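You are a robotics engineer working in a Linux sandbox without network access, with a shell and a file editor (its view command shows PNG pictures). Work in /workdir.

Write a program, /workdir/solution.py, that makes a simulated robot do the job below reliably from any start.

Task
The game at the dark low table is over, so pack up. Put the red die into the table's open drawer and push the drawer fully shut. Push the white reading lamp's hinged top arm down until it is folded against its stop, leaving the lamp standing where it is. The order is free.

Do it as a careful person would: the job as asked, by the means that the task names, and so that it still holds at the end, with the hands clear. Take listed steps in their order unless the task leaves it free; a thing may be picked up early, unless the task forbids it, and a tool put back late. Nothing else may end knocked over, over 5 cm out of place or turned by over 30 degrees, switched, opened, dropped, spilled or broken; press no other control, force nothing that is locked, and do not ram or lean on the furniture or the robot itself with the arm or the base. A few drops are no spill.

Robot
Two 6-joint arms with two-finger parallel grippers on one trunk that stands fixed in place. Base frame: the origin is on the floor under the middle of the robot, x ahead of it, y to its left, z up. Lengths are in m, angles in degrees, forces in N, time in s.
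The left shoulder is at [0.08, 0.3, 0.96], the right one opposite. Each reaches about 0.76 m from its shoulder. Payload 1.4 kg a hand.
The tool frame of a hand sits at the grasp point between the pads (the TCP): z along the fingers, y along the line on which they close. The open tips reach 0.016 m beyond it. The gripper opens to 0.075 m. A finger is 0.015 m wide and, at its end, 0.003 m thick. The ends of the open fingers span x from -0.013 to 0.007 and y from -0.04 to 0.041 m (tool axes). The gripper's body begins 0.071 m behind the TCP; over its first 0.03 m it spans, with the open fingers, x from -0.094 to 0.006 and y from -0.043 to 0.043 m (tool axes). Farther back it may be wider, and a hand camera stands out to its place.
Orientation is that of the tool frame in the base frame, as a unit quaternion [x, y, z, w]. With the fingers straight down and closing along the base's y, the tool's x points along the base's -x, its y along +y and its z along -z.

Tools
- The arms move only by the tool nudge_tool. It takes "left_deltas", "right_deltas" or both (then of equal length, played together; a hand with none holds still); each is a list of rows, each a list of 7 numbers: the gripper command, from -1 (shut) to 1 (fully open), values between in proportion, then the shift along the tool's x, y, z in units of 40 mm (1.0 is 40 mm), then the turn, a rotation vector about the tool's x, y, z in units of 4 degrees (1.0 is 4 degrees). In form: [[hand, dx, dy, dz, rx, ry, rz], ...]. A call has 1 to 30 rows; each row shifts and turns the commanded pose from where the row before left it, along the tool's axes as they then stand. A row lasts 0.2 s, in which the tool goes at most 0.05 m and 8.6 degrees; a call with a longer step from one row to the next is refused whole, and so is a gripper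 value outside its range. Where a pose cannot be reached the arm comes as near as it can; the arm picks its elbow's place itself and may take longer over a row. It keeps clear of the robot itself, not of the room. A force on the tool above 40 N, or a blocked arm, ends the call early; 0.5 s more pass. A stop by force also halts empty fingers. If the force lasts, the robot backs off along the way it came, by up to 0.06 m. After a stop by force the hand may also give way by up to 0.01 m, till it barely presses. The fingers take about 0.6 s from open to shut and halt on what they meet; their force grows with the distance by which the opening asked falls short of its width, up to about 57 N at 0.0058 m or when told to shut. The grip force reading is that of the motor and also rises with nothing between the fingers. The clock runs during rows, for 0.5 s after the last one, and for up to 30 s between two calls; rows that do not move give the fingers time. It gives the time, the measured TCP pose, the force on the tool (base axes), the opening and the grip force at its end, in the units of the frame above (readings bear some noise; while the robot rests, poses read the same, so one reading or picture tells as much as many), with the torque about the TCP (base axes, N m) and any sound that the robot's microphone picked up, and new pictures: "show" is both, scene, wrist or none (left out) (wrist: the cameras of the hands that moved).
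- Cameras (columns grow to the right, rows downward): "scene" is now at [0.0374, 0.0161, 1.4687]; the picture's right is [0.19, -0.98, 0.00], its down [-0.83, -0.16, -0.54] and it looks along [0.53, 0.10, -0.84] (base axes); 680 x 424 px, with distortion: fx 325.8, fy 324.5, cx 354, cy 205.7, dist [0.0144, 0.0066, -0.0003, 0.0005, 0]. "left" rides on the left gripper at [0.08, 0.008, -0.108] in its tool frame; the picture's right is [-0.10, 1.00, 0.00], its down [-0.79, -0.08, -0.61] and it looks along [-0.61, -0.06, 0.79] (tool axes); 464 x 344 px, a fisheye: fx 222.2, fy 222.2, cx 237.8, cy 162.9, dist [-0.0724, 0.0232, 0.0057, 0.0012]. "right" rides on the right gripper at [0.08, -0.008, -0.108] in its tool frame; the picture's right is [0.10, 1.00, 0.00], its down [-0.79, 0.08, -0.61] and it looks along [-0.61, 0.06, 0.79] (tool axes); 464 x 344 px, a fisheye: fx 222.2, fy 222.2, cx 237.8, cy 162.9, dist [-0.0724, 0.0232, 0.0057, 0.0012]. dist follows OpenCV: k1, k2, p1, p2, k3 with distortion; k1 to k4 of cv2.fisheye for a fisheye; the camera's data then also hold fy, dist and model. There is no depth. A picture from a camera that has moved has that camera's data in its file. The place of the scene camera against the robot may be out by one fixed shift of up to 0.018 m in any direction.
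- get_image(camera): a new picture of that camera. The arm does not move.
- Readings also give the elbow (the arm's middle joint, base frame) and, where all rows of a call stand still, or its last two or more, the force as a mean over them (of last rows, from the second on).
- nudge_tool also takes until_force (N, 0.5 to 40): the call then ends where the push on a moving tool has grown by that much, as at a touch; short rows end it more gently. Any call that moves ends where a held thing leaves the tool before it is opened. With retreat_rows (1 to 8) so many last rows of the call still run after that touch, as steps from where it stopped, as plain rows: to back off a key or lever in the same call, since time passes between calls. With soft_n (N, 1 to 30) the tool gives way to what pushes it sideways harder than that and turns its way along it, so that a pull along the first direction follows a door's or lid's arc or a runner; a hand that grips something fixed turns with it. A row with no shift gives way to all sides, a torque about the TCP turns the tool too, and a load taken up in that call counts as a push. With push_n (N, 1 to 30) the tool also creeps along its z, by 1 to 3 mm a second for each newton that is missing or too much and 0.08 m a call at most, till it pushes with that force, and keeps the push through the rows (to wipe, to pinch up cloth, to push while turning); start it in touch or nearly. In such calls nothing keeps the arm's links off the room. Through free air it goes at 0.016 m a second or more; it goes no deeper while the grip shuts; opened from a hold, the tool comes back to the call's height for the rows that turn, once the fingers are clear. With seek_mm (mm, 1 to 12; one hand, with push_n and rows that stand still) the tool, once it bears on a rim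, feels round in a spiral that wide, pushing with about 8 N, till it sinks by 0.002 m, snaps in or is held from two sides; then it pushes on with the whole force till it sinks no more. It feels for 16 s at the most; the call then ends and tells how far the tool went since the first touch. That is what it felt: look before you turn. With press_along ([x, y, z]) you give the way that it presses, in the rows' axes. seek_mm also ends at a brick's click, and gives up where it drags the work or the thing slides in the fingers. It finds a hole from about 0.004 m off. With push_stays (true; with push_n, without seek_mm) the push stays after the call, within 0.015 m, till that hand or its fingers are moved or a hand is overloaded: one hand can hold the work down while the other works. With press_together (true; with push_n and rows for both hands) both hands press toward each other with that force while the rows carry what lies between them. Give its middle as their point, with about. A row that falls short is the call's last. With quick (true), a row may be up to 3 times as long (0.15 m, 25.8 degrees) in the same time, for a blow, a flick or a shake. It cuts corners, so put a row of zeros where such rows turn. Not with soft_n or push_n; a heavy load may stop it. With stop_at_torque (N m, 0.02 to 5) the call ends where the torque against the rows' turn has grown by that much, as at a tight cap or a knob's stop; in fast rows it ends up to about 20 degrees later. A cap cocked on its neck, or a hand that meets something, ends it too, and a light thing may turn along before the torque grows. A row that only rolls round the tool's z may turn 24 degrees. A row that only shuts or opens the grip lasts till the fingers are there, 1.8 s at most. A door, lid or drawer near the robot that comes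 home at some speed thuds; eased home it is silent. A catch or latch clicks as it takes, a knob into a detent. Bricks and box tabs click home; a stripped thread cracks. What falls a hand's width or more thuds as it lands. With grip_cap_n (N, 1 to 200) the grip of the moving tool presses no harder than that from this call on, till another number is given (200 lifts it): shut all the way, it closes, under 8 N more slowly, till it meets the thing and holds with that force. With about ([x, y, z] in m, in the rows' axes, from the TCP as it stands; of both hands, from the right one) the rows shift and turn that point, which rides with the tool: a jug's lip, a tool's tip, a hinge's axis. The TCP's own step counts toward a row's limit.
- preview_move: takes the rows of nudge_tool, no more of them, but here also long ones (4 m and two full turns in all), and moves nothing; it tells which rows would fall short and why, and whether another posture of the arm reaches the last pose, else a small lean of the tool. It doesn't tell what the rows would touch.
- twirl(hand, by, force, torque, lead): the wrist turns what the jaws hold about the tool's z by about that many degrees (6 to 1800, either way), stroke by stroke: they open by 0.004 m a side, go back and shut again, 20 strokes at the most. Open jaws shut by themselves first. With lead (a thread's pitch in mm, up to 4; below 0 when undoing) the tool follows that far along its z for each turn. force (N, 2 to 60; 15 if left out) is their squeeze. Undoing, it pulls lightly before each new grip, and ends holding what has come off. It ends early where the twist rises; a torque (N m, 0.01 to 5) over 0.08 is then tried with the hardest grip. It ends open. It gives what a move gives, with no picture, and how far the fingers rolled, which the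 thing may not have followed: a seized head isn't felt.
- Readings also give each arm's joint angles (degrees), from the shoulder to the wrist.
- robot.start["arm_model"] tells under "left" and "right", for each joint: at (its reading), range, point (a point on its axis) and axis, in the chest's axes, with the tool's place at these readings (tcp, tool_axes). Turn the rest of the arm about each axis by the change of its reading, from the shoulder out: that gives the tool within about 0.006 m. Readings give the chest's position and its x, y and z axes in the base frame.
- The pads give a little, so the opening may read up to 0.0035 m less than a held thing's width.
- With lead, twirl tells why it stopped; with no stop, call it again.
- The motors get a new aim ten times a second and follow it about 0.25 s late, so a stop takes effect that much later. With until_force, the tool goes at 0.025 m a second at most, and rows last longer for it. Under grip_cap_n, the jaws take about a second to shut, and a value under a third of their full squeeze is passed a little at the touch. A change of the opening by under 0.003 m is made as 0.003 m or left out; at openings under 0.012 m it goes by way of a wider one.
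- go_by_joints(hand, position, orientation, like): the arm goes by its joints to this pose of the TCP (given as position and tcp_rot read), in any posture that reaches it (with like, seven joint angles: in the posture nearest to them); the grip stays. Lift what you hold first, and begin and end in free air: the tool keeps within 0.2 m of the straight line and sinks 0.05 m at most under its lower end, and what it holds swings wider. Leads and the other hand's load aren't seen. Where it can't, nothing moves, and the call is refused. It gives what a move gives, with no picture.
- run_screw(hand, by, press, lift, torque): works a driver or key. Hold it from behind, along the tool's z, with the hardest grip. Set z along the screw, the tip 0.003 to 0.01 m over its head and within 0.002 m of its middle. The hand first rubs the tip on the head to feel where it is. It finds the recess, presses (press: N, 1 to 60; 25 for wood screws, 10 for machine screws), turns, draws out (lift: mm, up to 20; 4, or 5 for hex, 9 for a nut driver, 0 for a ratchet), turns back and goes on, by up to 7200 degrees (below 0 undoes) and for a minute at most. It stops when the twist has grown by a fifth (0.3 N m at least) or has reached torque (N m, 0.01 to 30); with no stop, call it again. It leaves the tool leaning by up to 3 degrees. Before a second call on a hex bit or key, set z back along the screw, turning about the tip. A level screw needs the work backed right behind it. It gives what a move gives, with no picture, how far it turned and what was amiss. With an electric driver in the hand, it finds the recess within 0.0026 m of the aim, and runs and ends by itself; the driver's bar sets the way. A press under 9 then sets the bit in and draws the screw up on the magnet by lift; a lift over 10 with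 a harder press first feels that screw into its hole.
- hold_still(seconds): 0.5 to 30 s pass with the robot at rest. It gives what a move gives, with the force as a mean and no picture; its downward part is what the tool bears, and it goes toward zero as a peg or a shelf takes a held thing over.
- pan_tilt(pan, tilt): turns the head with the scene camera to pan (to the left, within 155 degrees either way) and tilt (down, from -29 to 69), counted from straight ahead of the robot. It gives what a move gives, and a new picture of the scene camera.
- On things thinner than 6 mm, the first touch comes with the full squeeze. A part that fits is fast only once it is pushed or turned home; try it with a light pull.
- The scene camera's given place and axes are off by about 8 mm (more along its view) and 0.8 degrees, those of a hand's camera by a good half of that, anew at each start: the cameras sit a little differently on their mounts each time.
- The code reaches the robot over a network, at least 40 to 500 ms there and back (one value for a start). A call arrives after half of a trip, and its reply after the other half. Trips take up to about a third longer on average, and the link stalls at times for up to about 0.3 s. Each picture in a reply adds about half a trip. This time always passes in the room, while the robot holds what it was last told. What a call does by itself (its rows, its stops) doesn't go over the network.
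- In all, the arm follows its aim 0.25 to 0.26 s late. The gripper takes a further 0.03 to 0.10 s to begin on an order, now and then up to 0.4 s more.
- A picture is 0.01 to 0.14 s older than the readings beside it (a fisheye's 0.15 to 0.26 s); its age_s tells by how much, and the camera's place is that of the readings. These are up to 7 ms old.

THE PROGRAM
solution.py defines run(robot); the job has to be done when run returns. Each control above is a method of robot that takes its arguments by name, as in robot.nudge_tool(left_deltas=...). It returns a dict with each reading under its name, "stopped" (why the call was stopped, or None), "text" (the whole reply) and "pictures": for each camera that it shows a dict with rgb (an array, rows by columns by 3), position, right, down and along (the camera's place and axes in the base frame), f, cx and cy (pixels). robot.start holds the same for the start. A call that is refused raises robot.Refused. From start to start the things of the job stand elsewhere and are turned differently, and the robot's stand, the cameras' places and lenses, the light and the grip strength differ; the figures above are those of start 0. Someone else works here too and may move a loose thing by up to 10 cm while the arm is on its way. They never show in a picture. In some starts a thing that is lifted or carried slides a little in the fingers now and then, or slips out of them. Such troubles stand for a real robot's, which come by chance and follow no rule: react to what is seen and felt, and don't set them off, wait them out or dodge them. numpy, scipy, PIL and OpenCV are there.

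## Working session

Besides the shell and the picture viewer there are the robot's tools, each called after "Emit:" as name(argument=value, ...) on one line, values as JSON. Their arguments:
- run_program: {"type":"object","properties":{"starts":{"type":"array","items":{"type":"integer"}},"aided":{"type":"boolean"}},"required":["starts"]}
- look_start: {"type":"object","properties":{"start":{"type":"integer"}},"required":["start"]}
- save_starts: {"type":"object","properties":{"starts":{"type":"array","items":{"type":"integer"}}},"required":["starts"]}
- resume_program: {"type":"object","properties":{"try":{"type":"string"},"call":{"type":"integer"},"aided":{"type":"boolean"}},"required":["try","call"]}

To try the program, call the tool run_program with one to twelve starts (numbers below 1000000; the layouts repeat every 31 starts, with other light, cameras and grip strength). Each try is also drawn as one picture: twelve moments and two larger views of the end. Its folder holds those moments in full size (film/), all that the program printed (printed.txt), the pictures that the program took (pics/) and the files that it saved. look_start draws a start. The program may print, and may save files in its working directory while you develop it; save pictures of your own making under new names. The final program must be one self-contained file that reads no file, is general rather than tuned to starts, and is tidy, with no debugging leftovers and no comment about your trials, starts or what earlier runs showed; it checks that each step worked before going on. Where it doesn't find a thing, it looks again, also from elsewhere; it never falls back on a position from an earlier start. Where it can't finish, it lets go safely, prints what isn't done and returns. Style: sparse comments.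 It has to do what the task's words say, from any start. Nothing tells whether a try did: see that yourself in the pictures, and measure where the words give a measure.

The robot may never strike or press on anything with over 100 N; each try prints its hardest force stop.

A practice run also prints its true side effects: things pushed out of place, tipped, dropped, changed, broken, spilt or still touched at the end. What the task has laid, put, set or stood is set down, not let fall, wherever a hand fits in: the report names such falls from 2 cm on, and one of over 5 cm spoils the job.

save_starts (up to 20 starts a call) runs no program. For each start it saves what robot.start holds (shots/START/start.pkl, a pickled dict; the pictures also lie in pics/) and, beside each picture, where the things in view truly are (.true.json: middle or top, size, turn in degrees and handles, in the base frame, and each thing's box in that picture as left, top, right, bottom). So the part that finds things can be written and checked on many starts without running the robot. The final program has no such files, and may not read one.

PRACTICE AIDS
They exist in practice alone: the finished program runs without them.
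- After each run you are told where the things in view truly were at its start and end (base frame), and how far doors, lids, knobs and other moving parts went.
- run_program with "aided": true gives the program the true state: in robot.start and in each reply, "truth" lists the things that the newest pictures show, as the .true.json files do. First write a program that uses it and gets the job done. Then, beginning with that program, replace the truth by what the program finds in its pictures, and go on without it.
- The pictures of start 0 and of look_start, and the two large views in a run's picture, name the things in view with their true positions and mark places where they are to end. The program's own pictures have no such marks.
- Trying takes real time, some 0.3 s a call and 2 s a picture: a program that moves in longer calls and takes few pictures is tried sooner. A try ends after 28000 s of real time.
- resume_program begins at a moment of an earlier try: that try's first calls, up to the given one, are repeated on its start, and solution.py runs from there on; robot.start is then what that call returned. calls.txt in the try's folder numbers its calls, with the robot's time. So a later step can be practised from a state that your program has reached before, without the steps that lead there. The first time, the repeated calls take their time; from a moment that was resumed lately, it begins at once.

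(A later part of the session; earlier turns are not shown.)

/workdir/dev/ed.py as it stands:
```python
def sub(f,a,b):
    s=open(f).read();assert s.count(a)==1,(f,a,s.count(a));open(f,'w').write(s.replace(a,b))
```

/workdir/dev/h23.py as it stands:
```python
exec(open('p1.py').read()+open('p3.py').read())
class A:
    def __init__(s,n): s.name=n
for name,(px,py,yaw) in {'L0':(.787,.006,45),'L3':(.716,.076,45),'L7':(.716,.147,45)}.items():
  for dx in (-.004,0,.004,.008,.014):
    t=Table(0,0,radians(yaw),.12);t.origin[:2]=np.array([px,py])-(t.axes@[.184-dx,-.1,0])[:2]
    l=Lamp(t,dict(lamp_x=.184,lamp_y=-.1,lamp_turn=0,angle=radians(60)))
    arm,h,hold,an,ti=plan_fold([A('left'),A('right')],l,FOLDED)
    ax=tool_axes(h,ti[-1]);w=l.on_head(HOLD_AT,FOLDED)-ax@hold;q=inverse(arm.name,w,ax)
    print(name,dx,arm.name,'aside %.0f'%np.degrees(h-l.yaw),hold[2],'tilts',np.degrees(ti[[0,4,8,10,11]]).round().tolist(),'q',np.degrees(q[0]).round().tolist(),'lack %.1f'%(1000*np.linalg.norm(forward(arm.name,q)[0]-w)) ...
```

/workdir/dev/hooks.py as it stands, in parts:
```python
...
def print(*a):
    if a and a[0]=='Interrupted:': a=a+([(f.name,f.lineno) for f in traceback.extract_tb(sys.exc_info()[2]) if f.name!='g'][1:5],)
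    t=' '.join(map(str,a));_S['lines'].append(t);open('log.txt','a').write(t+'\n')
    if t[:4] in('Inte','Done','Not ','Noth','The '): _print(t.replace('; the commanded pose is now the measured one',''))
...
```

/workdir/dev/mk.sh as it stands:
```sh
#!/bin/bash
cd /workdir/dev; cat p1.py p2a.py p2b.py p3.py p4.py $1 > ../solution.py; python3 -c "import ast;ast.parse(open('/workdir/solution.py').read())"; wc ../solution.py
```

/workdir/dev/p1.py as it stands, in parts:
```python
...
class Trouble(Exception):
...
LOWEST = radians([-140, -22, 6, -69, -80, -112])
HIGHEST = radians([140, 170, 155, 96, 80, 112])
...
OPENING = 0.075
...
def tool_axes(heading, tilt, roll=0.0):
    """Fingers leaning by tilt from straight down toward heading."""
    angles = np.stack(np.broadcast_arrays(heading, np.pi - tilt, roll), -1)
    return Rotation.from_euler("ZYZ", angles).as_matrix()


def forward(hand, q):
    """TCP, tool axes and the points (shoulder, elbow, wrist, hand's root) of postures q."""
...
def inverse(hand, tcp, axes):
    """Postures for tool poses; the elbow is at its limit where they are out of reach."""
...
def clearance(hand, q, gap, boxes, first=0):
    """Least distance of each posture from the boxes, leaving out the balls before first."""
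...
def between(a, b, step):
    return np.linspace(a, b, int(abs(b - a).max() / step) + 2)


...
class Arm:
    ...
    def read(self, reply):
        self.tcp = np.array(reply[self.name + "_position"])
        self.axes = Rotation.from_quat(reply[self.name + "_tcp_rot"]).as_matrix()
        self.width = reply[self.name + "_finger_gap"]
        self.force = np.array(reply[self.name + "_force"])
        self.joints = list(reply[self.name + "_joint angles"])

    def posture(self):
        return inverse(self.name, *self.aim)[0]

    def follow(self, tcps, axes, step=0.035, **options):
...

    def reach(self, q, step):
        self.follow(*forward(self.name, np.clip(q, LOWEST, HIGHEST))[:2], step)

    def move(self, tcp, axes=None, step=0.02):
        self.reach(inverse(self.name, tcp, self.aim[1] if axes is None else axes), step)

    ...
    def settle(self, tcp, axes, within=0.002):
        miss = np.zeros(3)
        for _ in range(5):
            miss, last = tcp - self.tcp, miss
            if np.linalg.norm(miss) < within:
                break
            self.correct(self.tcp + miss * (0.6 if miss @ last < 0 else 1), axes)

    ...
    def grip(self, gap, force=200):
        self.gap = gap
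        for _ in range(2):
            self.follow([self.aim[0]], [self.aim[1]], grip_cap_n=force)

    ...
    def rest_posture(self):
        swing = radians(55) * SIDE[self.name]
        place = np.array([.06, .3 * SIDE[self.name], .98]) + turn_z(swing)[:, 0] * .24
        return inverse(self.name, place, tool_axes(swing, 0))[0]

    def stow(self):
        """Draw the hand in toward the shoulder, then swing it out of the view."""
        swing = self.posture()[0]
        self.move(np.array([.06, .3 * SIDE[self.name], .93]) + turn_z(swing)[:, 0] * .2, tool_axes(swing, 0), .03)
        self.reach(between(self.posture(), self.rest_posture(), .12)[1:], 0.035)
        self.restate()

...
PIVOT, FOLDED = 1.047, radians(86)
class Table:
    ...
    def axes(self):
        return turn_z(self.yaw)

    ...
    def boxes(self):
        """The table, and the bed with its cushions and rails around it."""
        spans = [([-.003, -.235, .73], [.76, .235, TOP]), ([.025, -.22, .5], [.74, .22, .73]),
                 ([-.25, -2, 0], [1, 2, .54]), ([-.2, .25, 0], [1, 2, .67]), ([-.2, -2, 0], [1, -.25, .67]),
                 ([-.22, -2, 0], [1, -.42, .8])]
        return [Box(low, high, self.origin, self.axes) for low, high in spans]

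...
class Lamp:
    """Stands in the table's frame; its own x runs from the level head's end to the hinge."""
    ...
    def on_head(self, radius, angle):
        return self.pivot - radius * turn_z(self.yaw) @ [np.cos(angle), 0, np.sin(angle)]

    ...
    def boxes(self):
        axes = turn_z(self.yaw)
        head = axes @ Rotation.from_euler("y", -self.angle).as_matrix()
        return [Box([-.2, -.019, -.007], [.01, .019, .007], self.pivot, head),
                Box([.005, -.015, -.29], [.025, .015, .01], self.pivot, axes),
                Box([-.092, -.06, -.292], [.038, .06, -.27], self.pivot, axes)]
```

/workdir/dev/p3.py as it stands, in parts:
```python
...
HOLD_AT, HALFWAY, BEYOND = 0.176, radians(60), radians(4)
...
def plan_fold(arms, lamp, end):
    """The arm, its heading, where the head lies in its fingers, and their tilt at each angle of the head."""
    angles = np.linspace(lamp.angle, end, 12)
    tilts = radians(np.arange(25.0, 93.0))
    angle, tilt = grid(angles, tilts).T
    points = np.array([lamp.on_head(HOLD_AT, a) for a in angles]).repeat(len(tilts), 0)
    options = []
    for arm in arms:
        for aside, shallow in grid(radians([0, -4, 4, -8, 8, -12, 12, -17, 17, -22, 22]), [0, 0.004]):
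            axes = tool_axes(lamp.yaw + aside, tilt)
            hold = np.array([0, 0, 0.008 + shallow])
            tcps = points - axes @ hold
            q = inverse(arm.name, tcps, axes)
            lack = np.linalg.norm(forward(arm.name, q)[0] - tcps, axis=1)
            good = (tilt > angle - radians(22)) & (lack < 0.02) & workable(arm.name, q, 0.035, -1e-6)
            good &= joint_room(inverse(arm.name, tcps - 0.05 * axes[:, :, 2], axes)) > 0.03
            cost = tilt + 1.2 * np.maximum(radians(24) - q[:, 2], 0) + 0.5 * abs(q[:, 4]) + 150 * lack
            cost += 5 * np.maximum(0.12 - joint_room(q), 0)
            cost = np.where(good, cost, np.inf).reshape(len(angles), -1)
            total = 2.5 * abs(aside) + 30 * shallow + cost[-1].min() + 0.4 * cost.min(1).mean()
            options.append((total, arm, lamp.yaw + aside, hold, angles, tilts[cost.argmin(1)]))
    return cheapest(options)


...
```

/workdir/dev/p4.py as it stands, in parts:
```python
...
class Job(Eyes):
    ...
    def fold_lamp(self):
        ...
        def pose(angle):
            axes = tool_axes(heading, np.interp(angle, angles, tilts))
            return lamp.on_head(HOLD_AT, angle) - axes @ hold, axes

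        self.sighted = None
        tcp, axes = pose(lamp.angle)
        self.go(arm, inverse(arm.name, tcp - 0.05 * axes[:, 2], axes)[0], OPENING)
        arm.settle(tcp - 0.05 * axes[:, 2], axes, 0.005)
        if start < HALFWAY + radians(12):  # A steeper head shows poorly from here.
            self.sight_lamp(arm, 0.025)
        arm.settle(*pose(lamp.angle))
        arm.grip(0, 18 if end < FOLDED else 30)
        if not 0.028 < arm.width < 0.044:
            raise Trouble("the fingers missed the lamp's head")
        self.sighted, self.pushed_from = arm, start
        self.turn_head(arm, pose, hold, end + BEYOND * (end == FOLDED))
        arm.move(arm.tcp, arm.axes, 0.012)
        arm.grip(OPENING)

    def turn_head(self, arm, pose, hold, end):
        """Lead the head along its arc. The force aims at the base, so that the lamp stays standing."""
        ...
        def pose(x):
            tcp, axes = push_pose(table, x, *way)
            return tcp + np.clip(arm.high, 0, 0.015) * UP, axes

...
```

```bash
cd /workdir/dev; cat > i1.py <<'E'
exec(open('p1.py').read()+open('p3.py').read())
px,py,yaw=.787,.006,45
for dx in (0,.006):
  t=Table(0,0,radians(yaw),.12);t.origin[:2]=np.array([px,py])-(t.axes@[.184-dx,-.1,0])[:2]
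  l=Lamp(t,dict(lamp_x=.184,lamp_y=-.1,lamp_turn=0,angle=radians(60)))
  for name,aside in (('right',-12),('right',-22),('left',-22),('left',-40)):
    out=[]
    for ti in range(64,96,4):
        ax=tool_axes(l.yaw+radians(aside),radians(ti));w=l.on_head(HOLD_AT,FOLDED)-ax@[0,0,.012];q=inverse(name,w,ax)
        out.append('%d: b%.0f l%.0f c%.0f'%(ti,np.degrees(q[0,2]),1000*np.linalg.norm(forward(name,q)[0]-w),1000*clearance(name,q,.035,t.boxes())[0]))
    print(dx,name,aside,' | '.join(out))
E
python3 i1.py; cat ../runs/032_start117/log.txt | head -20; tail -12 ../runs/037_start117/fold.txt
```

```text
0 right -12 64: b6 l41 c70 | 68: b6 l29 c60 | 72: b6 l19 c51 | 76: b6 l11 c41 | 80: b6 l4 c32 | 84: b8 l0 c22 | 88: b15 l0 c12 | 92: b17 l0 c3
0 right -22 64: b6 l37 c70 | 68: b6 l26 c61 | 72: b6 l16 c51 | 76: b6 l8 c41 | 80: b6 l1 c32 | 84: b16 l0 c22 | 88: b21 l0 c12 | 92: b22 l0 c3
0 left -22 64: b6 l101 c61 | 68: b6 l91 c54 | 72: b6 l82 c46 | 76: b6 l74 c38 | 80: b6 l67 c31 | 84: b6 l63 c23 | 88: b6 l60 c16 | 92: b6 l60 c9
0 left -40 64: b6 l62 c67 | 68: b6 l51 c58 | 72: b6 l42 c50 | 76: b6 l34 c41 | 80: b6 l28 c31 | 84: b6 l23 c22 | 88: b6 l20 c13 | 92: b6 l19 c5
0.006 right -12 64: b6 l46 c71 | 68: b6 l35 c60 | 72: b6 l25 c51 | 76: b6 l17 c41 | 80: b6 l10 c32 | 84: b6 l5 c22 | 88: b6 l2 c12 | 92: b6 l0 c3
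0.006 right -22 64: b6 l43 c69 | 68: b6 l31 c60 | 72: b6 l21 c51 | 76: b6 l13 c41 | 80: b6 l6 c32 | 84: b6 l1 c22 | 88: b12 l0 c12 | 92: b15 l0 c3
0.006 left -22 64: b6 l102 c61 | 68: b6 l92 c54 | 72: b6 l83 c46 | 76: b6 l75 c38 | 80: b6 l68 c31 | 84: b6 l64 c23 | 88: b6 l61 c16 | 92: b6 l61 c9
0.006 left -40 64: b6 l64 c66 | 68: b6 l53 c58 | 72: b6 l44 c49 | 76: b6 l36 c41 | 80: b6 l29 c31 | 84: b6 l25 c22 | 88: b6 l22 c14 | 92: b6 l21 c5
table [504, 17] out 121  home False
see ang -0.3 turn -0.2 at [184, -101, 0]
sight ang -0.5 turn 0.0 at [184, -101, 7]
sight ang -0.4 turn -0.1 at [184, -101, 9]
 pushed to 60.0 hinge 1.12 lag 62
see ang 60.6 turn 0.4 at [183, -100, 0]
sight ang 61.7 turn -0.0 at [183, -100, 13]
 pushed to 93.4 hinge 0.90 lag 118
 stop: lag before 118 asked 0 step 118 dq [0.0, 0.0, 0.0, 0.0, -0.0, -0.0] rot 0 F [-12.1  -6.8  -2.2]
Interrupted: stopped in row 2 (right hand): the force on the tool passed its limit at 40 N (the readings are from after the stop); the commanded pose is now the measured one [('fold_lamp', 1015), ('_move', 1249), ('move', 228), ('reach', 225)]
see ang 88.0 turn -0.2 at [184, -103, 0]
die [235, 140, 763]  
table [512, 17] out 121  home False
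die [228, 138, 762]  ('tcp', [8, 3, 68])
die [227, 136, 761]  ('tcp', [-1, 3, 69])
die [228, 135, 761]  ('tcp', [-1, 1, 28])
die [230, 135, 762]  ('tcp', [-1, -1, 1])
 grip left 15
die [-19, -44, 681]  
table [512, 17] out 122  home False
now 53.0 tq 1.12 load [3.0, -8.0] asked 62 [-9, 11, -61] after 57 J [62, 38, 33] w 33 r 180 F [-9.0, 3.0, 6.0] true 55.0 0.0 [0, 0, 0] 
now 56.8 tq 1.13 load [3.0, -9.0] asked 73 [-14, 12, -71] after 69 J [66, 33, 33] w 33 r 180 F [-11.0, 5.0, 5.0] true 59.0 0.0 [0, 0, 0] 
now 61.9 tq 0.78 load [2.0, -6.0] asked 48 [-17, 9, -45] after 46 J [64, 36, 32] w 33 r 182 F [-11.0, 4.0, 3.0] true 59.9 -0.4 [-1, 0, 0] 
now 62.4 tq 0.75 load [2.0, -7.0] asked 65 [-13, 10, -63] after 62 J [65, 37, 28] w 33 r 183 F [3.0, -1.0, 8.0] true 63.3 -0.4 [-1, 0, 0] 
now 65.8 tq 0.78 load [2.0, -8.0] asked 74 [-17, 12, -71] after 71 J [66, 37, 26] w 33 r 185 F [-13.0, 4.0, 7.0] true 66.0 -0.4 [-1, 0, 0] 
now 68.5 tq 0.85 load [2.0, -9.0] asked 85 [-22, 14, -81] after 84 J [67, 38, 22] w 33 r 185 F [-1.0, -0.0, 9.0] true 69.1 -0.4 [-1, 0, 0] 
now 71.5 tq 0.90 load [3.0, -9.0] asked 82 [-19, 14, -79] after 81 J [68, 39, 17] w 33 r 185 F [-10.0, 4.0, 7.0] true 72.4 -0.4 [-1, 0, 0] 
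now 74.6 tq 0.95 load [4.0, -9.0] asked 80 [-17, 15, -77] after 80 J [69, 39, 12] w 33 r 185 F [-8.0, 1.0, 7.0] true 75.9 -0.4 [-1, 0, 0] 
now 77.9 tq 0.99 load [5.0, -9.0] asked 79 [-15, 15, -76] after 79 J [71, 38, 8] w 33 r 185 F [-9.0, 2.0, 9.0] true 79.2 -0.4 [0, 0, 0] 
now 81.1 tq 1.03 load [5.0, -8.0] asked 78 [-13, 16, -76] after 79 J [73, 37, 4] w 33 r 185 F [-15.0, 3.0, 8.0] true 82.5 0.0 [0, 0, 0] 
now 84.4 tq 1.06 load [5.0, -9.0] asked 83 [-15, 17, -81] after 113 J [78, 24, 8] w 33 r 157 F [-10.0, 1.0, 10.0] true 84.0 0.0 [1, 0, 0] 
now 89.6 tq 1.00 load [5.0, -3.0] asked 85 [-13, 20, -82] after 67 J [80, 25, 4] w 33 r 178 F [-7.0, 2.0, -3.0] true 85.8 0.0 [0, 0, 0] BLOCK
```

```bash
cd /workdir/dev; cat > e2.py <<'E'
from ed import sub
sub('p1.py','''    def reach(self, q, step):
        self.follow(*forward(self.name, np.clip(q, LOWEST, HIGHEST))[:2], step)
''','''    def reach(self, postures, step):
        """Go through the postures with no joint fast, not even an elbow that is nearly straight."""
        way = np.vstack([self.posture(), np.clip(postures, LOWEST, HIGHEST)])
        q = np.vstack([between(a, b, 4 * step)[1:] for a, b in zip(way, way[1:])])
        self.follow(*forward(self.name, q)[:2], step)
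''')
sub('p1.py','''        self.reach(between(self.posture(), self.rest_posture(), .12)[1:], 0.035)
''','''        self.reach(self.rest_posture(), 0.035)
''')
sub('p3.py','np.arange(25.0, 93.0)','np.arange(25.0, 89.0)')
sub('p4.py','''        arm.settle(*pose(lamp.angle))
        arm.grip(0, 18 if end < FOLDED else 30)
        if not 0.028 < arm.width < 0.044:
            raise Trouble("the fingers missed the lamp's head")
        self.sighted, self.pushed_from = arm, start
        self.turn_head(arm, pose, hold, end + BEYOND * (end == FOLDED))
        arm.move(arm.tcp, arm.axes, 0.012)
        arm.grip(OPENING)
''','''        self.take_head(arm, pose, 18 if end < FOLDED else 30)
        self.sighted, self.pushed_from = arm, start
        self.turn_head(arm, pose, hold, end + BEYOND * (end == FOLDED))
        arm.move(arm.tcp, arm.axes, 0.012)
        arm.grip(OPENING)

    def take_head(self, arm, pose, force):
        """Where the fingers shut short of the head, it lies farther along its arc."""
        for _ in range(3):
            arm.settle(*pose(self.lamp.angle))
            arm.grip(0, force)
            if 0.028 < arm.width < 0.044:
                return
            arm.grip(OPENING)
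            self.lamp.angle += radians(2)
        raise Trouble("the fingers missed the lamp's head")
''')
E
python3 e2.py; sed 's/^ONLY=0/ONLY=1/' hooks.py > hooks_lamp.py; ./mk.sh hooks_lamp.py; python3 h23.py | head -5
```

```text
 1321  7763 66351 ../solution.py
L0 -0.004 right aside -12 0.012 tilts [59.0, 66.0, 75.0, 84.0, 87.0] q [19.0, 6.0, 20.0, -11.0, 14.0, -1.0] lack 0.0 clear 14
L0 0 right aside -12 0.012 tilts [60.0, 67.0, 77.0, 86.0, 88.0] q [19.0, 3.0, 15.0, -10.0, 14.0, -0.0] lack 0.0 clear 12
L0 0.004 right aside -17 0.012 tilts [61.0, 67.0, 78.0, 87.0, 88.0] q [21.0, 3.0, 14.0, -9.0, 7.0, -0.0] lack 0.0 clear 12
L0 0.008 right aside -22 0.012 tilts [61.0, 68.0, 79.0, 88.0, 88.0] q [23.0, -1.0, 7.0, -6.0, 0.0, -0.0] lack 0.0 clear 12
L0 0.014 right aside -22 0.012 tilts [63.0, 70.0, 83.0, 88.0, 88.0] q [23.0, -1.0, 6.0, -5.0, 0.0, -0.0] lack 5.2 clear 12
```

Emit:
run_program(starts=[104,117], aided=true)

```text
start 104: the program ran to its end; ended at 217 s after 168 calls; force stops 0; side effects: none; picture: runs/040_start104/film.png
truly, at the start (base frame, m): dice middle [0.553, 0.049, 0.763], turned -28.0 degrees; inside of the low table drawer top [0.624, -0.016, 0.673], turned -45.0 degrees; low table drawer middle [0.6, -0.039, 0.683], slid to 0.12 (shut 0.0, open 0.22); reading lamp head middle [0.722, -0.059, 1.047], turned to -0.0 degrees (shut -86.0, open 0.0); coaster middle [0.546, -0.008, 0.676], turned -45.0 degrees; cushion middle [0.543, 0.559, 0.564]
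truly, at the end (base frame, m): dice middle [0.553, 0.049, 0.763], turned -28.0 degrees; low table drawer middle [0.6, -0.039, 0.683], slid to 0.12 (shut 0.0, open 0.22); reading lamp head middle [0.769, 0.001, 0.962], turned to -85.7 degrees (shut -86.0, open 0.0)
truly, parts that move: low table drawer slides from 0 (shut) to 220 (open) mm: 120 at the start, 120 to 120 on the way, 120 at the end; reading lamp head turns from -86 (shut) to 0 (open) degrees: -0 at the start, -85.7 to -0 on the way, -85.7 at the end; reading lamp key slides from 0 (shut) to 1 (open) mm: -0 at the start, -0 to -0 on the way, -0 at the end

start 117: the program ran to its end; ended at 125 s after 112 calls; force stops 0; side effects: none; picture: runs/040_start117/film.png
truly, at the start (base frame, m): dice middle [0.578, 0.275, 0.763], turned 84.0 degrees; inside of the low table drawer top [0.553, 0.055, 0.673], turned -45.0 degrees; low table drawer middle [0.53, 0.032, 0.683], slid to 0.12 (shut 0.0, open 0.22); reading lamp head middle [0.651, 0.012, 1.047], turned to -0.0 degrees (shut -86.0, open 0.0); coaster middle [0.475, 0.062, 0.676], turned -45.0 degrees; reading lamp key middle [0.645, 0.052, 0.776], slid to -0.0 (shut 0.0, open 0.001); reading lamp middle [0.693, 0.054, 0.905], turned -45.0 degrees; low table middle [0.778, 0.28, 0.632], turned -45.0 degrees
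truly, at the end (base frame, m): dice middle [0.578, 0.275, 0.763], turned 84.0 degrees; low table drawer middle [0.53, 0.032, 0.683], slid to 0.12 (shut 0.0, open 0.22); reading lamp head middle [0.707, 0.067, 0.962], turned to -86.0 degrees (shut -86.0, open 0.0)
truly, parts that move: low table drawer slides from 0 (shut) to 220 (open) mm: 120 at the start, 120 to 120 on the way, 120 at the end; reading lamp head turns from -86 (shut) to 0 (open) degrees: -0 at the start, -86 to -0 on the way, -86 at the end; reading lamp key slides from 0 (shut) to 1 (open) mm: -0 at the start, -0 to -0 on the way, -0 at the end
```

```bash
cd /workdir/runs; for s in 104 117; do cat 040_start$s/log.txt; awk '$2>60' 040_start$s/fold.txt; done
```

```text
table [580, -63] out 122 ('err', [-5, -3, 0], 'yaw -0.1', 120) home False
see ang -0.0 turn 0.2 at [186, -103, 0] | true 0.0 0.0 [184, -99] griperr [-3, -7, 0]
sight ang -0.8 turn 0.0 at [186, -103, -8] | true 0.0 0.0 [184, -99] griperr [0, -2, -5]
sight ang -0.8 turn -0.0 at [186, -103, -9] | true 0.0 0.0 [184, -99] griperr [3, -2, -7]
 pushed to 62.2 hinge 1.62 lag 84
see ang 61.6 turn 1.1 at [183, -102, -9] | true 59.8 -0.8 [183, -100] griperr [6, -4, -12]
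sight ang 62.2 turn -0.1 at [183, -102, -8] | true 59.8 -0.8 [183, -100] griperr [8, -4, -11]
 stop: lag before 83 asked 85 step 13 dq [2.0, -5.0, 3.0, -2.0, 0.0, 2.0] rot 7 F [6.2 1.4 0.8]
 stop: lag before 75 asked 81 step 9 dq [2.0, -10.0, -13.0, 13.0, 1.0, 2.0] rot 11 F [ 7.1  1.3 -0.4]
 pushed to 88.5 hinge 1.52 lag 70
see ang 84.9 turn -4.7 at [183, -96, -8] | true 82.9 -5.3 [182, -92] griperr [7, -6, -8]
 stop: lag before 84 asked 74 step 17 dq [1.0, -12.0, -16.0, 13.0, -0.0, 1.0] rot 9 F [-0.1  0.3  2.1]
 stop: lag before 0 asked 81 step 81 dq [1.0, -3.0, 2.0, 5.0, 0.0, 1.0] rot 10 F [ 9.1  1.8 -2. ]
 stop: lag before 0 asked 75 step 75 dq [1.0, -2.0, 1.0, 8.0, 1.0, 1.0] rot 12 F [ 8.5  2.1 -1.7]
 pushed to 88.7 hinge 1.13 lag 62
see ang 87.2 turn -8.8 at [180, -95, -8] | true 85.7 -8.9 [180, -92] griperr [6, -5, -8]
now 62.2 tq 1.13 load [3.0, -8.0] asked 80 [-24, 23, -73] after 77 J [69, 38, 15] w 36 r 182 F [1.0, -2.0, 7.0] true 60.2 -1.2 [-2, 1, 0] 
now 62.4 tq 1.12 load [4.0, -8.0] asked 80 [-10, 22, -77] after 76 J [70, 38, 11] w 36 r 183 F [-10.0, 3.0, 8.0] true 63.0 -1.2 [-2, 1, 0] 
now 65.5 tq 1.17 load [4.0, -8.0] asked 87 [-12, 24, -83] after 84 J [72, 37, 8] w 35 r 184 F [-5.0, -0.0, 9.0] true 66.0 -1.6 [-1, 0, 0] 
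now 68.7 tq 1.21 load [5.0, -8.0] asked 85 [-10, 26, -81] after 82 J [74, 37, 4] w 35 r 184 F [-16.0, 5.0, 9.0] true 69.1 -2.0 [-1, 0, 0] 
now 72.0 tq 1.24 load [5.0, -8.0] asked 85 [-8, 27, -80] after 86 J [75, 38, -3] w 35 r 181 F [5.0, -3.0, 1.0] true 72.1 -1.6 [0, 1, 0] BLOCK
now 75.1 tq 1.29 load [6.0, -7.0] asked 76 [-16, 29, -69] after 72 J [74, 39, -4] w 35 r 184 F [-2.0, -3.0, 6.0] true 72.2 -2.0 [-2, 1, 0] 
now 75.2 tq 1.29 load [6.0, -7.0] asked 69 [1, 26, -64] after 67 J [77, 38, -9] w 35 r 184 F [-10.0, 2.0, 8.0] true 75.2 -2.0 [-1, 0, 0] 
now 78.5 tq 1.32 load [7.0, -7.0] asked 73 [2, 28, -67] after 71 J [80, 38, -18] w 35 r 184 F [-7.0, -0.0, 7.0] true 78.0 -2.0 [-1, 0, 0] 
now 81.7 tq 1.37 load [7.0, -6.0] asked 77 [3, 30, -71] after 74 J [84, 35, -24] w 35 r 185 F [-12.0, 3.0, 7.0] true 80.5 -2.0 [-1, 0, 0] 
now 84.6 tq 1.43 load [8.0, -7.0] asked 80 [1, 34, -73] after 78 J [91, 22, -18] w 34 r 189 F [6.0, -4.0, -0.0] true 82.0 -2.4 [-2, 1, 0] BLOCK
now 86.8 tq 1.52 load [8.0, -6.0] asked 70 [-7, 37, -60] after 72 J [89, 26, -20] w 34 r 185 F [-4.0, -0.0, 5.0] true 82.2 -3.7 [-1, 1, 0] 
now 86.7 tq 1.52 load [8.0, -6.0] asked 74 [-2, 36, -65] after 65 J [92, 20, -16] w 34 r 195 F [-3.0, -1.0, 4.0] true 82.4 -4.0 [0, 2, 0] 
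now 87.0 tq 1.72 load [9.0, -6.0] asked 65 [-1, 38, -53] after 73 J [91, 22, -19] w 34 r 185 F [-3.0, -3.0, 3.0] true 82.5 -4.5 [-2, 2, 0] 
now 87.5 tq 1.90 load [10.0, -6.0] asked 72 [-1, 41, -60] after 72 J [91, 21, -18] w 34 r 185 F [-3.0, -3.0, 5.0] true 82.5 -4.5 [-1, 3, 0] 
now 87.7 tq 2.07 load [11.0, -6.0] asked 71 [1, 44, -57] after 70 J [91, 21, -18] w 34 r 185 F [-2.0, -4.0, 3.0] true 82.7 -4.5 [-1, 4, 0] 
now 87.9 tq 2.23 load [12.0, -6.0] asked 69 [2, 45, -53] after 69 J [90, 23, -19] w 34 r 184 F [-4.0, -3.0, 3.0] true 82.8 -4.5 [-2, 3, 0] 
now 87.8 tq 2.40 load [13.0, -6.0] asked 69 [4, 47, -51] after 70 J [89, 25, -22] w 34 r 180 F [-4.0, -4.0, 3.0] true 82.8 -4.5 [-2, 6, 0] 
now 84.9 tq 1.07 load [5.0, -7.0] asked 87 [-18, 21, -83] after 83 J [83, 37, -25] w 33 r 178 F [-13.0, 3.0, 8.0] true 83.0 -5.3 [-1, 7, 0] 
now 84.7 tq 1.07 load [6.0, -6.0] asked 74 [-2, 18, -72] after 79 J [93, 16, -15] w 33 r 173 F [0.0, 0.0, 2.0] true 84.6 -5.7 [13, 6, 1] BLOCK
now 88.4 tq 1.09 load [6.0, -6.0] asked 81 [-14, 20, -77] after 73 J [90, 24, -22] w 33 r 181 F [8.0, -4.0, -2.0] true 85.4 -6.9 [-2, 8, 0] BLOCK
now 87.9 tq 1.12 load [6.0, -6.0] asked 74 [-14, 21, -71] after 78 J [90, 23, -20] w 33 r 177 F [8.0, -4.0, -2.0] true 85.4 -7.3 [-1, 7, 0] BLOCK
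now 87.9 tq 1.11 load [6.0, -5.0] asked 65 [-10, 19, -61] after 64 J [88, 27, -21] w 33 r 177 F [-8.0, 2.0, 4.0] true 85.4 -7.7 [-3, 8, 0] 
now 87.5 tq 1.13 load [6.0, -5.0] asked 66 [-7, 20, -62] after 66 J [89, 24, -19] w 33 r 177 F [-3.0, -2.0, 4.0] true 85.5 -8.1 [0, 8, 0] 
now 88.0 tq 1.29 load [7.0, -5.0] asked 64 [-7, 22, -60] after 61 J [90, 22, -18] w 33 r 180 F [-6.0, -0.0, 5.0] true 85.5 -8.1 [0, 8, 0] 
now 88.1 tq 1.44 load [8.0, -5.0] asked 59 [-6, 23, -55] after 62 J [90, 23, -19] w 33 r 178 F [-5.0, -1.0, 6.0] true 85.6 -8.1 [-2, 8, 0] 
now 88.2 tq 1.59 load [9.0, -5.0] asked 60 [-5, 25, -55] after 61 J [90, 22, -19] w 33 r 176 F [3.0, -4.0, 2.0] true 85.6 -8.1 [-2, 8, 0] 
now 88.4 tq 1.73 load [9.0, -6.0] asked 66 [-6, 27, -60] after 60 J [92, 19, -16] w 33 r 183 F [-8.0, -0.0, 6.0] true 85.6 -8.1 [0, 7, 0] 
now 88.3 tq 1.87 load [10.0, -6.0] asked 65 [-7, 29, -59] after 70 J [91, 20, -18] w 33 r 178 F [-6.0, -2.0, 5.0] true 85.7 -8.1 [-2, 8, 0] 
now 88.7 tq 1.99 load [11.0, -6.0] asked 66 [-6, 30, -60] after 61 J [92, 19, -16] w 33 r 183 F [-7.0, -1.0, 6.0] true 85.7 -8.1 [2, 7, 0] 
table [504, 18] out 121 ('err', [-1, 9, 0], 'yaw 0.4', 120) home False
see ang -0.2 turn -0.1 at [184, -101, 0] | true 0.0 0.0 [184, -100] griperr [0, 8, 1]
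sight ang -0.6 turn -0.0 at [184, -101, 7] | true 0.0 0.0 [184, -100] griperr [-3, 5, 9]
sight ang -0.4 turn -0.0 at [184, -101, 10] | true 0.0 0.0 [184, -100] griperr [-3, 6, 11]
 pushed to 62.4 hinge 1.11 lag 67
see ang 60.8 turn 0.7 at [182, -101, 10] | true 59.6 0.0 [183, -100] griperr [-2, 5, 8]
sight ang 61.8 turn 0.2 at [182, -101, 12] | true 59.6 0.0 [183, -100] griperr [-1, 6, 9]
 pushed to 89.1 hinge 0.95 lag 91
see ang 88.0 turn 0.1 at [182, -103, 12] | true 86.0 0.4 [183, -100] griperr [0, 5, 12]
now 61.8 tq 0.78 load [2.0, -6.0] asked 54 [-20, 8, -50] after 51 J [62, 38, 30] w 33 r 170 F [6.0, -3.0, 5.0] true 60.5 0.0 [-1, 0, 0] 
now 63.0 tq 0.71 load [2.0, -6.0] asked 66 [-14, 9, -65] after 63 J [62, 40, 27] w 33 r 171 F [4.0, -3.0, 8.0] true 63.1 0.0 [-1, 0, 0] 
now 65.6 tq 0.79 load [2.0, -8.0] asked 84 [-22, 12, -80] after 82 J [64, 38, 25] w 33 r 173 F [-11.0, 3.0, 7.0] true 66.1 0.0 [-1, 0, 0] 
now 68.8 tq 0.83 load [2.0, -8.0] asked 81 [-19, 13, -78] after 81 J [66, 38, 21] w 33 r 172 F [7.0, -3.0, 9.0] true 70.7 0.0 [-1, 0, 0] 
now 73.1 tq 0.81 load [3.0, -8.0] asked 82 [-17, 13, -80] after 81 J [67, 39, 16] w 33 r 172 F [4.0, -2.0, 8.0] true 74.5 0.0 [-1, 0, 0] 
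now 76.8 tq 0.83 load [3.0, -8.0] asked 81 [-15, 13, -79] after 81 J [68, 40, 11] w 33 r 172 F [-2.0, -1.0, 7.0] true 77.8 0.4 [-1, 0, 0] 
now 79.9 tq 0.88 load [4.0, -8.0] asked 80 [-13, 14, -78] after 80 J [69, 40, 7] w 33 r 173 F [-12.0, 2.0, 9.0] true 81.0 0.4 [0, 0, 0] 
now 83.1 tq 0.92 load [5.0, -7.0] asked 80 [-11, 15, -78] after 81 J [71, 39, 3] w 33 r 173 F [-16.0, 4.0, 8.0] true 84.5 0.4 [1, 0, 0] 
now 86.7 tq 0.94 load [5.0, -8.0] asked 85 [-12, 15, -83] after 90 J [77, 27, 7] w 33 r 169 F [-13.0, 2.0, 8.0] true 86.0 0.4 [5, 0, 1] 
```

```bash
cd /workdir/dev; ./mk.sh hooks.py
```

```text
 1321  7763 66351 ../solution.py
```

Emit:
run_program(starts=[124,125,130,131,132,134,139,142,145,146,150,151])

```text
start 124: the program ran to its end; ended at 315 s after 247 calls; force stops 0; side effects: none; picture: runs/041_start124/film.png
truly, at the start (base frame, m): dice middle [0.554, 0.221, 0.763], turned 92.0 degrees; inside of the low table drawer top [0.624, -0.016, 0.673], turned -45.0 degrees; low table drawer middle [0.6, -0.039, 0.683], slid to 0.12 (shut 0.0, open 0.22); reading lamp head middle [0.722, -0.059, 1.047], turned to -0.0 degrees (shut -86.0, open 0.0); coaster middle [0.546, -0.008, 0.676], turned -45.0 degrees; cushion middle [0.543, 0.559, 0.564]; reading lamp key middle [0.716, -0.019, 0.776], slid to -0.0 (shut 0.0, open 0.001)
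truly, at the end (base frame, m): dice middle [0.683, -0.016, 0.681], turned 42.0 degrees; low table drawer middle [0.685, 0.046, 0.683], slid to 0.0 (shut 0.0, open 0.22); reading lamp head middle [0.778, 0.001, 0.962], turned to -85.8 degrees (shut -86.0, open 0.0)
truly, parts that move: low table drawer slides from 0 (shut) to 220 (open) mm: 120 at the start, -0 to 120 on the way, 0 at the end; reading lamp head turns from -86 (shut) to 0 (open) degrees: -0 at the start, -85.8 to -0 on the way, -85.8 at the end; reading lamp key slides from 0 (shut) to 1 (open) mm: -0 at the start, -0 to -0 on the way, -0 at the end
Done.

start 125: the program ran to its end; ended at 299 s after 168 calls; force stops 0; side effects: none; picture: runs/041_start125/film.png
truly, at the start (base frame, m): dice middle [0.45, 0.182, 0.763], turned 111.0 degrees; inside of the low table drawer top [0.553, 0.055, 0.673], turned -45.0 degrees; low table drawer middle [0.53, 0.032, 0.683], slid to 0.12 (shut 0.0, open 0.22); reading lamp head middle [0.651, 0.012, 1.047], turned to -0.0 degrees (shut -86.0, open 0.0); coaster middle [0.475, 0.062, 0.676], turned -45.0 degrees; reading lamp key middle [0.645, 0.052, 0.776], slid to -0.0 (shut 0.0, open 0.001); reading lamp middle [0.693, 0.054, 0.905], turned -45.0 degrees; low table middle [0.778, 0.28, 0.632], turned -45.0 degrees
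truly, at the end (base frame, m): dice middle [0.608, 0.055, 0.681], turned -149.0 degrees; low table drawer middle [0.615, 0.117, 0.683], slid to 0.0 (shut 0.0, open 0.22); reading lamp head middle [0.708, 0.066, 0.962], turned to -86.0 degrees (shut -86.0, open 0.0)
truly, parts that move: low table drawer slides from 0 (shut) to 220 (open) mm: 120 at the start, -0 to 120 on the way, 0 at the end; reading lamp head turns from -86 (shut) to 0 (open) degrees: -0 at the start, -86 to -0 on the way, -86 at the end; reading lamp key slides from 0 (shut) to 1 (open) mm: -0 at the start, -0 to -0 on the way, -0 at the end
Done.

start 130: the program ran to its end; ended at 259 s after 204 calls; force stops 0; side effects: none; picture: runs/041_start130/film.png
truly, at the start (base frame, m): dice middle [0.7, -0.16, 0.763], turned -48.0 degrees; inside of the low table drawer top [0.621, -0.199, 0.673], turned -135.0 degrees; low table drawer middle [0.598, -0.176, 0.683], slid to 0.12 (shut 0.0, open 0.22); reading lamp head middle [0.578, -0.298, 1.047], turned to -0.0 degrees (shut -86.0, open 0.0); reading lamp key middle [0.617, -0.291, 0.776], slid to -0.0 (shut 0.0, open 0.001); reading lamp middle [0.62, -0.34, 0.905], turned -135.0 degrees; coaster middle [0.628, -0.122, 0.676], turned -135.0 degrees
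truly, at the end (base frame, m): low table drawer middle [0.682, -0.261, 0.683], slid to 0.0 (shut 0.0, open 0.22); reading lamp head middle [0.635, -0.356, 0.962], turned to -86.0 degrees (shut -86.0, open 0.0)
truly, parts that move: low table drawer slides from 0 (shut) to 220 (open) mm: 120 at the start, -0 to 120 on the way, 0 at the end; reading lamp head turns from -86 (shut) to 0 (open) degrees: -0 at the start, -86 to -0 on the way, -86 at the end; reading lamp key slides from 0 (shut) to 1 (open) mm: -0 at the start, -0 to -0 on the way, -0 at the end
Done.

start 131: the program ran to its end; ended at 290 s after 199 calls; force stops 0; side effects: none; picture: runs/041_start131/film.png
truly, at the start (base frame, m): dice middle [0.532, 0.301, 0.763], turned 162.0 degrees; inside of the low table drawer top [0.553, 0.126, 0.673], turned -45.0 degrees; low table drawer middle [0.53, 0.103, 0.683], slid to 0.12 (shut 0.0, open 0.22); reading lamp head middle [0.651, 0.083, 1.047], turned to -0.0 degrees (shut -86.0, open 0.0); coaster middle [0.475, 0.133, 0.676], turned -45.0 degrees; reading lamp key middle [0.645, 0.122, 0.776], slid to -0.0 (shut 0.0, open 0.001); reading lamp middle [0.693, 0.125, 0.905], turned -45.0 degrees; low table middle [0.778, 0.351, 0.632], turned -45.0 degrees
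truly, at the end (base frame, m): dice middle [0.614, 0.127, 0.681], turned -132.0 degrees; low table drawer middle [0.615, 0.187, 0.683], slid to 0.0 (shut 0.0, open 0.22); reading lamp head middle [0.705, 0.137, 0.962], turned to -85.7 degrees (shut -86.0, open 0.0)
truly, parts that move: low table drawer slides from 0 (shut) to 220 (open) mm: 120 at the start, -0 to 120 on the way, 0 at the end; reading lamp head turns from -86 (shut) to 0 (open) degrees: -0 at the start, -85.7 to -0 on the way, -85.7 at the end; reading lamp key slides from 0 (shut) to 1 (open) mm: -0 at the start, -0 to -0 on the way, -0 at the end
Interrupted: the die is not where it was [('put_die', 1093), ('pick', 1111), ('sight_die', 758)]
Done.

start 132: the program ran to its end; ended at 287 s after 187 calls; force stops 0; side effects: none; picture: runs/041_start132/film.png
truly, at the start (base frame, m): dice middle [0.585, -0.058, 0.763], turned -155.0 degrees; low table drawer middle [0.497, -0.152, 0.683], slid to 0.12 (shut 0.0, open 0.22); reading lamp head middle [0.569, -0.252, 1.047], turned to -0.0 degrees (shut -86.0, open 0.0); reading lamp key middle [0.592, -0.219, 0.776], slid to -0.0 (shut 0.0, open 0.001); coaster middle [0.48, -0.092, 0.676], turned -90.0 degrees; reading lamp middle [0.628, -0.252, 0.905], turned -90.0 degrees
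truly, at the end (base frame, m): low table drawer middle [0.617, -0.152, 0.683], slid to 0.0 (shut 0.0, open 0.22); reading lamp head middle [0.647, -0.251, 0.962], turned to -86.0 degrees (shut -86.0, open 0.0)
truly, parts that move: low table drawer slides from 0 (shut) to 220 (open) mm: 120 at the start, -0 to 120 on the way, 0 at the end; reading lamp head turns from -86 (shut) to 0 (open) degrees: -0 at the start, -86 to -0 on the way, -86 at the end; reading lamp key slides from 0 (shut) to 1 (open) mm: -0 at the start, -0 to -0 on the way, -0 at the end
Interrupted: the die is not where it was [('put_die', 1093), ('pick', 1113), ('sight_die', 758)]
Done.

start 134: the program ran to its end; ended at 240 s after 175 calls; force stops 0; side effects: none; picture: runs/041_start134/film.png
truly, at the start (base frame, m): dice middle [0.52, -0.023, 0.763], turned -70.0 degrees; inside of the low table drawer top [0.55, -0.058, 0.673], turned -135.0 degrees; low table drawer middle [0.527, -0.035, 0.683], slid to 0.12 (shut 0.0, open 0.22); reading lamp head middle [0.507, -0.156, 1.047], turned to -0.0 degrees (shut -86.0, open 0.0); reading lamp middle [0.549, -0.198, 0.905], turned -135.0 degrees; reading lamp key middle [0.547, -0.15, 0.776], slid to -0.0 (shut 0.0, open 0.001); coaster middle [0.557, 0.02, 0.676], turned -135.0 degrees; bolster middle [0.535, -0.52, 0.582]; low table middle [0.775, -0.283, 0.632], turned -135.0 degrees
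truly, at the end (base frame, m): dice middle [0.55, -0.114, 0.681], turned -121.0 degrees; low table drawer middle [0.612, -0.12, 0.683], slid to 0.0 (shut 0.0, open 0.22); reading lamp head middle [0.563, -0.213, 0.962], turned to -85.9 degrees (shut -86.0, open 0.0)
truly, parts that move: low table drawer slides from 0 (shut) to 220 (open) mm: 120 at the start, -0 to 120 on the way, 0 at the end; reading lamp head turns from -86 (shut) to 0 (open) degrees: -0 at the start, -86 to -0 on the way, -85.9 at the end; reading lamp key slides from 0 (shut) to 1 (open) mm: -0 at the start, -0 to -0 on the way, -0 at the end
Done.

start 139: the program ran to its end; ended at 324 s after 196 calls; force stops 0; side effects: none; picture: runs/041_start139/film.png
truly, at the start (base frame, m): dice middle [0.597, -0.229, 0.763], turned 130.0 degrees; inside of the low table drawer top [0.479, -0.199, 0.673], turned -135.0 degrees; low table drawer middle [0.456, -0.176, 0.683], slid to 0.12 (shut 0.0, open 0.22); reading lamp head middle [0.436, -0.298, 1.047], turned to -0.0 degrees (shut -86.0, open 0.0); reading lamp middle [0.478, -0.34, 0.905], turned -135.0 degrees; bolster middle [0.464, -0.661, 0.582]; reading lamp key middle [0.476, -0.291, 0.776], slid to -0.0 (shut 0.0, open 0.001)
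truly, at the end (base frame, m): low table drawer middle [0.541, -0.261, 0.683], slid to 0.0 (shut 0.0, open 0.22); reading lamp head middle [0.492, -0.354, 0.962], turned to -86.0 degrees (shut -86.0, open 0.0); reading lamp middle [0.477, -0.34, 0.905], turned -132.0 degrees; reading lamp key middle [0.472, -0.292, 0.776], slid to -0.0 (shut 0.0, open 0.001)
truly, parts that move: low table drawer slides from 0 (shut) to 220 (open) mm: 120 at the start, -0 to 120 on the way, 0 at the end; reading lamp head turns from -86 (shut) to 0 (open) degrees: -0 at the start, -86 to -0 on the way, -86 at the end; reading lamp key slides from 0 (shut) to 1 (open) mm: -0 at the start, -0 to -0 on the way, -0 at the end
Interrupted: the die is not where it was [('put_die', 1093), ('pick', 1111), ('sight_die', 758)]
Done.

start 142: the program ran to its end; ended at 230 s after 164 calls; force stops 0; side effects: none; picture: runs/041_start142/film.png
truly, at the start (base frame, m): dice middle [0.441, 0.185, 0.763], turned 50.0 degrees; inside of the low table drawer top [0.553, -0.016, 0.673], turned -45.0 degrees; low table drawer middle [0.53, -0.039, 0.683], slid to 0.12 (shut 0.0, open 0.22); reading lamp head middle [0.651, -0.059, 1.047], turned to -0.0 degrees (shut -86.0, open 0.0); coaster middle [0.475, -0.008, 0.676], turned -45.0 degrees; reading lamp key middle [0.645, -0.019, 0.776], slid to -0.0 (shut 0.0, open 0.001); cushion middle [0.472, 0.559, 0.564]; low table middle [0.778, 0.21, 0.632], turned -45.0 degrees; reading lamp middle [0.693, -0.017, 0.905], turned -45.0 degrees
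truly, at the end (base frame, m): dice middle [0.604, -0.023, 0.681], turned 46.0 degrees; low table drawer middle [0.615, 0.046, 0.683], slid to 0.0 (shut 0.0, open 0.22); reading lamp head middle [0.708, -0.004, 0.962], turned to -86.0 degrees (shut -86.0, open 0.0)
truly, parts that move: low table drawer slides from 0 (shut) to 220 (open) mm: 120 at the start, -0 to 120 on the way, 0 at the end; reading lamp head turns from -86 (shut) to 0 (open) degrees: -0 at the start, -86 to -0 on the way, -86 at the end; reading lamp key slides from 0 (shut) to 1 (open) mm: -0 at the start, -0 to -0 on the way, -0 at the end
Done.

start 145: the program ran to its end; ended at 298 s after 177 calls; force stops 0; side effects: none; picture: runs/041_start145/film.png
truly, at the start (base frame, m): dice middle [0.558, -0.07, 0.763], turned -38.0 degrees; inside of the low table drawer top [0.479, -0.129, 0.673], turned -135.0 degrees; low table drawer middle [0.456, -0.105, 0.683], slid to 0.12 (shut 0.0, open 0.22); reading lamp head middle [0.436, -0.227, 1.047], turned to -0.0 degrees (shut -86.0, open 0.0); reading lamp middle [0.478, -0.269, 0.905], turned -135.0 degrees; reading lamp key middle [0.476, -0.221, 0.776], slid to -0.0 (shut 0.0, open 0.001); coaster middle [0.486, -0.051, 0.676], turned -135.0 degrees; low table middle [0.705, -0.354, 0.632], turned -135.0 degrees; bolster middle [0.464, -0.59, 0.582]
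truly, at the end (base frame, m): dice middle [0.482, -0.187, 0.681], turned -136.0 degrees; low table drawer middle [0.541, -0.19, 0.683], slid to 0.0 (shut 0.0, open 0.22); reading lamp head middle [0.492, -0.282, 0.962], turned to -85.9 degrees (shut -86.0, open 0.0); reading lamp middle [0.478, -0.268, 0.905], turned -135.0 degrees
truly, parts that move: low table drawer slides from 0 (shut) to 220 (open) mm: 120 at the start, -0 to 120 on the way, 0 at the end; reading lamp head turns from -86 (shut) to 0 (open) degrees: -0 at the start, -86 to -0 on the way, -85.9 at the end; reading lamp key slides from 0 (shut) to 1 (open) mm: -0 at the start, -0 to -0 on the way, -0 at the end
Done.

start 146: the program ran to its end; ended at 280 s after 202 calls; force stops 0; side effects: none; picture: runs/041_start146/film.png
truly, at the start (base frame, m): dice middle [0.619, -0.047, 0.763], turned -79.0 degrees; low table drawer middle [0.6, -0.18, 0.683], slid to 0.12 (shut 0.0, open 0.22); reading lamp head middle [0.722, -0.2, 1.047], turned to -0.0 degrees (shut -86.0, open 0.0); coaster middle [0.546, -0.15, 0.676], turned -45.0 degrees; reading lamp key middle [0.716, -0.16, 0.776], slid to -0.0 (shut 0.0, open 0.001); cushion middle [0.543, 0.417, 0.564]; reading lamp middle [0.764, -0.158, 0.905], turned -45.0 degrees
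truly, at the end (base frame, m): low table drawer middle [0.685, -0.095, 0.683], slid to 0.0 (shut 0.0, open 0.22); reading lamp head middle [0.777, -0.142, 0.962], turned to -85.5 degrees (shut -86.0, open 0.0)
truly, parts that move: low table drawer slides from 0 (shut) to 220 (open) mm: 120 at the start, -0 to 120 on the way, 0 at the end; reading lamp head turns from -86 (shut) to 0 (open) degrees: -0 at the start, -85.5 to -0 on the way, -85.5 at the end; reading lamp key slides from 0 (shut) to 1 (open) mm: -0 at the start, -0 to -0 on the way, -0 at the end
Done.

start 150: the program ran to its end; ended at 263 s after 189 calls; force stops 0; side effects: none; picture: runs/041_start150/film.png
truly, at the start (base frame, m): dice middle [0.585, -0.056, 0.763], turned -54.0 degrees; low table drawer middle [0.447, -0.202, 0.683], slid to 0.12 (shut 0.0, open 0.22); reading lamp head middle [0.519, -0.302, 1.047], turned to -0.0 degrees (shut -86.0, open 0.0); reading lamp key middle [0.542, -0.269, 0.776], slid to -0.0 (shut 0.0, open 0.001); coaster middle [0.43, -0.142, 0.676], turned -90.0 degrees; reading lamp middle [0.578, -0.302, 0.905], turned -90.0 degrees; low table middle [0.798, -0.202, 0.632], turned -90.0 degrees
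truly, at the end (base frame, m): low table drawer middle [0.567, -0.202, 0.683], slid to 0.0 (shut 0.0, open 0.22); reading lamp head middle [0.602, -0.302, 0.962], turned to -86.0 degrees (shut -86.0, open 0.0)
truly, parts that move: low table drawer slides from 0 (shut) to 220 (open) mm: 120 at the start, -0 to 120 on the way, 0 at the end; reading lamp head turns from -86 (shut) to 0 (open) degrees: -0 at the start, -86 to -0 on the way, -86 at the end; reading lamp key slides from 0 (shut) to 1 (open) mm: -0 at the start, -0 to -0 on the way, -0 at the end
Done.

start 151: the program ran to its end; ended at 241 s after 179 calls; force stops 0; side effects: none; picture: runs/041_start151/film.png
truly, at the start (base frame, m): dice middle [0.634, -0.332, 0.763], turned 124.0 degrees; inside of the low table drawer top [0.55, -0.27, 0.673], turned -135.0 degrees; low table drawer middle [0.527, -0.247, 0.683], slid to 0.12 (shut 0.0, open 0.22); reading lamp head middle [0.507, -0.368, 1.047], turned to -0.0 degrees (shut -86.0, open 0.0); reading lamp middle [0.549, -0.41, 0.905], turned -135.0 degrees; reading lamp key middle [0.547, -0.362, 0.776], slid to -0.0 (shut 0.0, open 0.001)
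truly, at the end (base frame, m): low table drawer middle [0.612, -0.332, 0.683], slid to 0.0 (shut 0.0, open 0.22); reading lamp head middle [0.563, -0.424, 0.962], turned to -86.0 degrees (shut -86.0, open 0.0); reading lamp middle [0.549, -0.409, 0.905], turned -136.0 degrees; reading lamp key middle [0.547, -0.361, 0.776], slid to -0.0 (shut 0.0, open 0.001)
truly, parts that move: low table drawer slides from 0 (shut) to 220 (open) mm: 120 at the start, -0 to 120 on the way, 0 at the end; reading lamp head turns from -86 (shut) to 0 (open) degrees: -0 at the start, -86 to -0 on the way, -86 at the end; reading lamp key slides from 0 (shut) to 1 (open) mm: -0 at the start, -0 to -0 on the way, -0 at the end
Done.
```

```bash
cd /workdir/runs; for s in 124 125 130 131 132 134 139 142 145 146 150 151; do echo "== $s: $(grep -c BLOCK 041_start$s/fold.txt) blocks; $(grep -E 'pushed' 041_start$s/log.txt | awk '{printf "%s/%s ",$3,$5}')"; grep -E '^die|grip|Interr|stop' 041_start$s/log.txt | grep -v "tcp" | cut -c1-70 | tr '\n' ';'; echo; done
```

```text
== 124: 1 blocks; 61.0/1.79 89.6/1.99 
 stop: lag before 84 asked 89 step 5 dq [2.0, -4.0, 1.0, 8.0, 1.0, 1.0;die [180, 216, 763]  ; grip left 15;die [45, 136, 763]  ; grip right 15;die [-19, -44, 681]  ;
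== 125: 0 blocks; 61.9/1.06 90.2/1.02 
die [80, 160, 763]  ; grip left 15;die [-23, -44, 681]  ;
== 130: 0 blocks; 61.4/1.73 90.2/1.67 
die [90, 88, 763]  ; grip right 15;die [-26, -36, 681]  ;
== 131: 0 blocks; 61.2/1.57 89.0/1.44 
die [170, 140, 763]  ;Interrupted: the die is not where it was [('put_die', 1093), ('pick', ;die [90, 112, 763]  ; grip left 15;die [-15, -48, 681]  ;
== 132: 0 blocks; 61.2/1.00 90.6/1.17 
die [120, 96, 763]  ;Interrupted: the die is not where it was [('put_die', 1093), ('pick', ;die [65, 64, 763]  ; grip right 15;die [-6, -44, 681]  ;
== 134: 1 blocks; 62.3/0.97 90.8/1.07 
 stop: lag before 58 asked 88 step 30 dq [0.0, -4.0, 6.0, -0.0, 0.0, -;die [15, 8, 763]  ; grip right 15;die [-19, -36, 681]  ;
== 139: 0 blocks; 61.4/1.19 89.1/0.94 
die [170, 64, 763]  ;Interrupted: the die is not where it was [('put_die', 1093), ('pick', ;die [150, 124, 763]  ; grip right 15;die [-23, -40, 681]  ;
== 142: 0 blocks; 64.5/1.08 91.2/1.07 
die [125, 220, 763]  ; grip right 15;die [-27, -44, 681]  ;
== 145: 0 blocks; 65.1/0.96 89.2/0.78 
die [80, 104, 763]  ; grip right 15;die [-14, -36, 681]  ;
== 146: 0 blocks; 61.6/1.84 90.6/1.48 90.2/1.09 
die [135, 76, 763]  ; grip right 15;die [-19, -40, 681]  ;
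== 150: 0 blocks; 61.1/1.58 90.4/1.64 
die [170, 148, 763]  ; grip right 15;die [-11, -44, 681]  ;
== 151: 0 blocks; 60.7/1.29 90.2/0.95 
die [170, 20, 763]  ; grip right 15;die [-30, -40, 681]  ;
```

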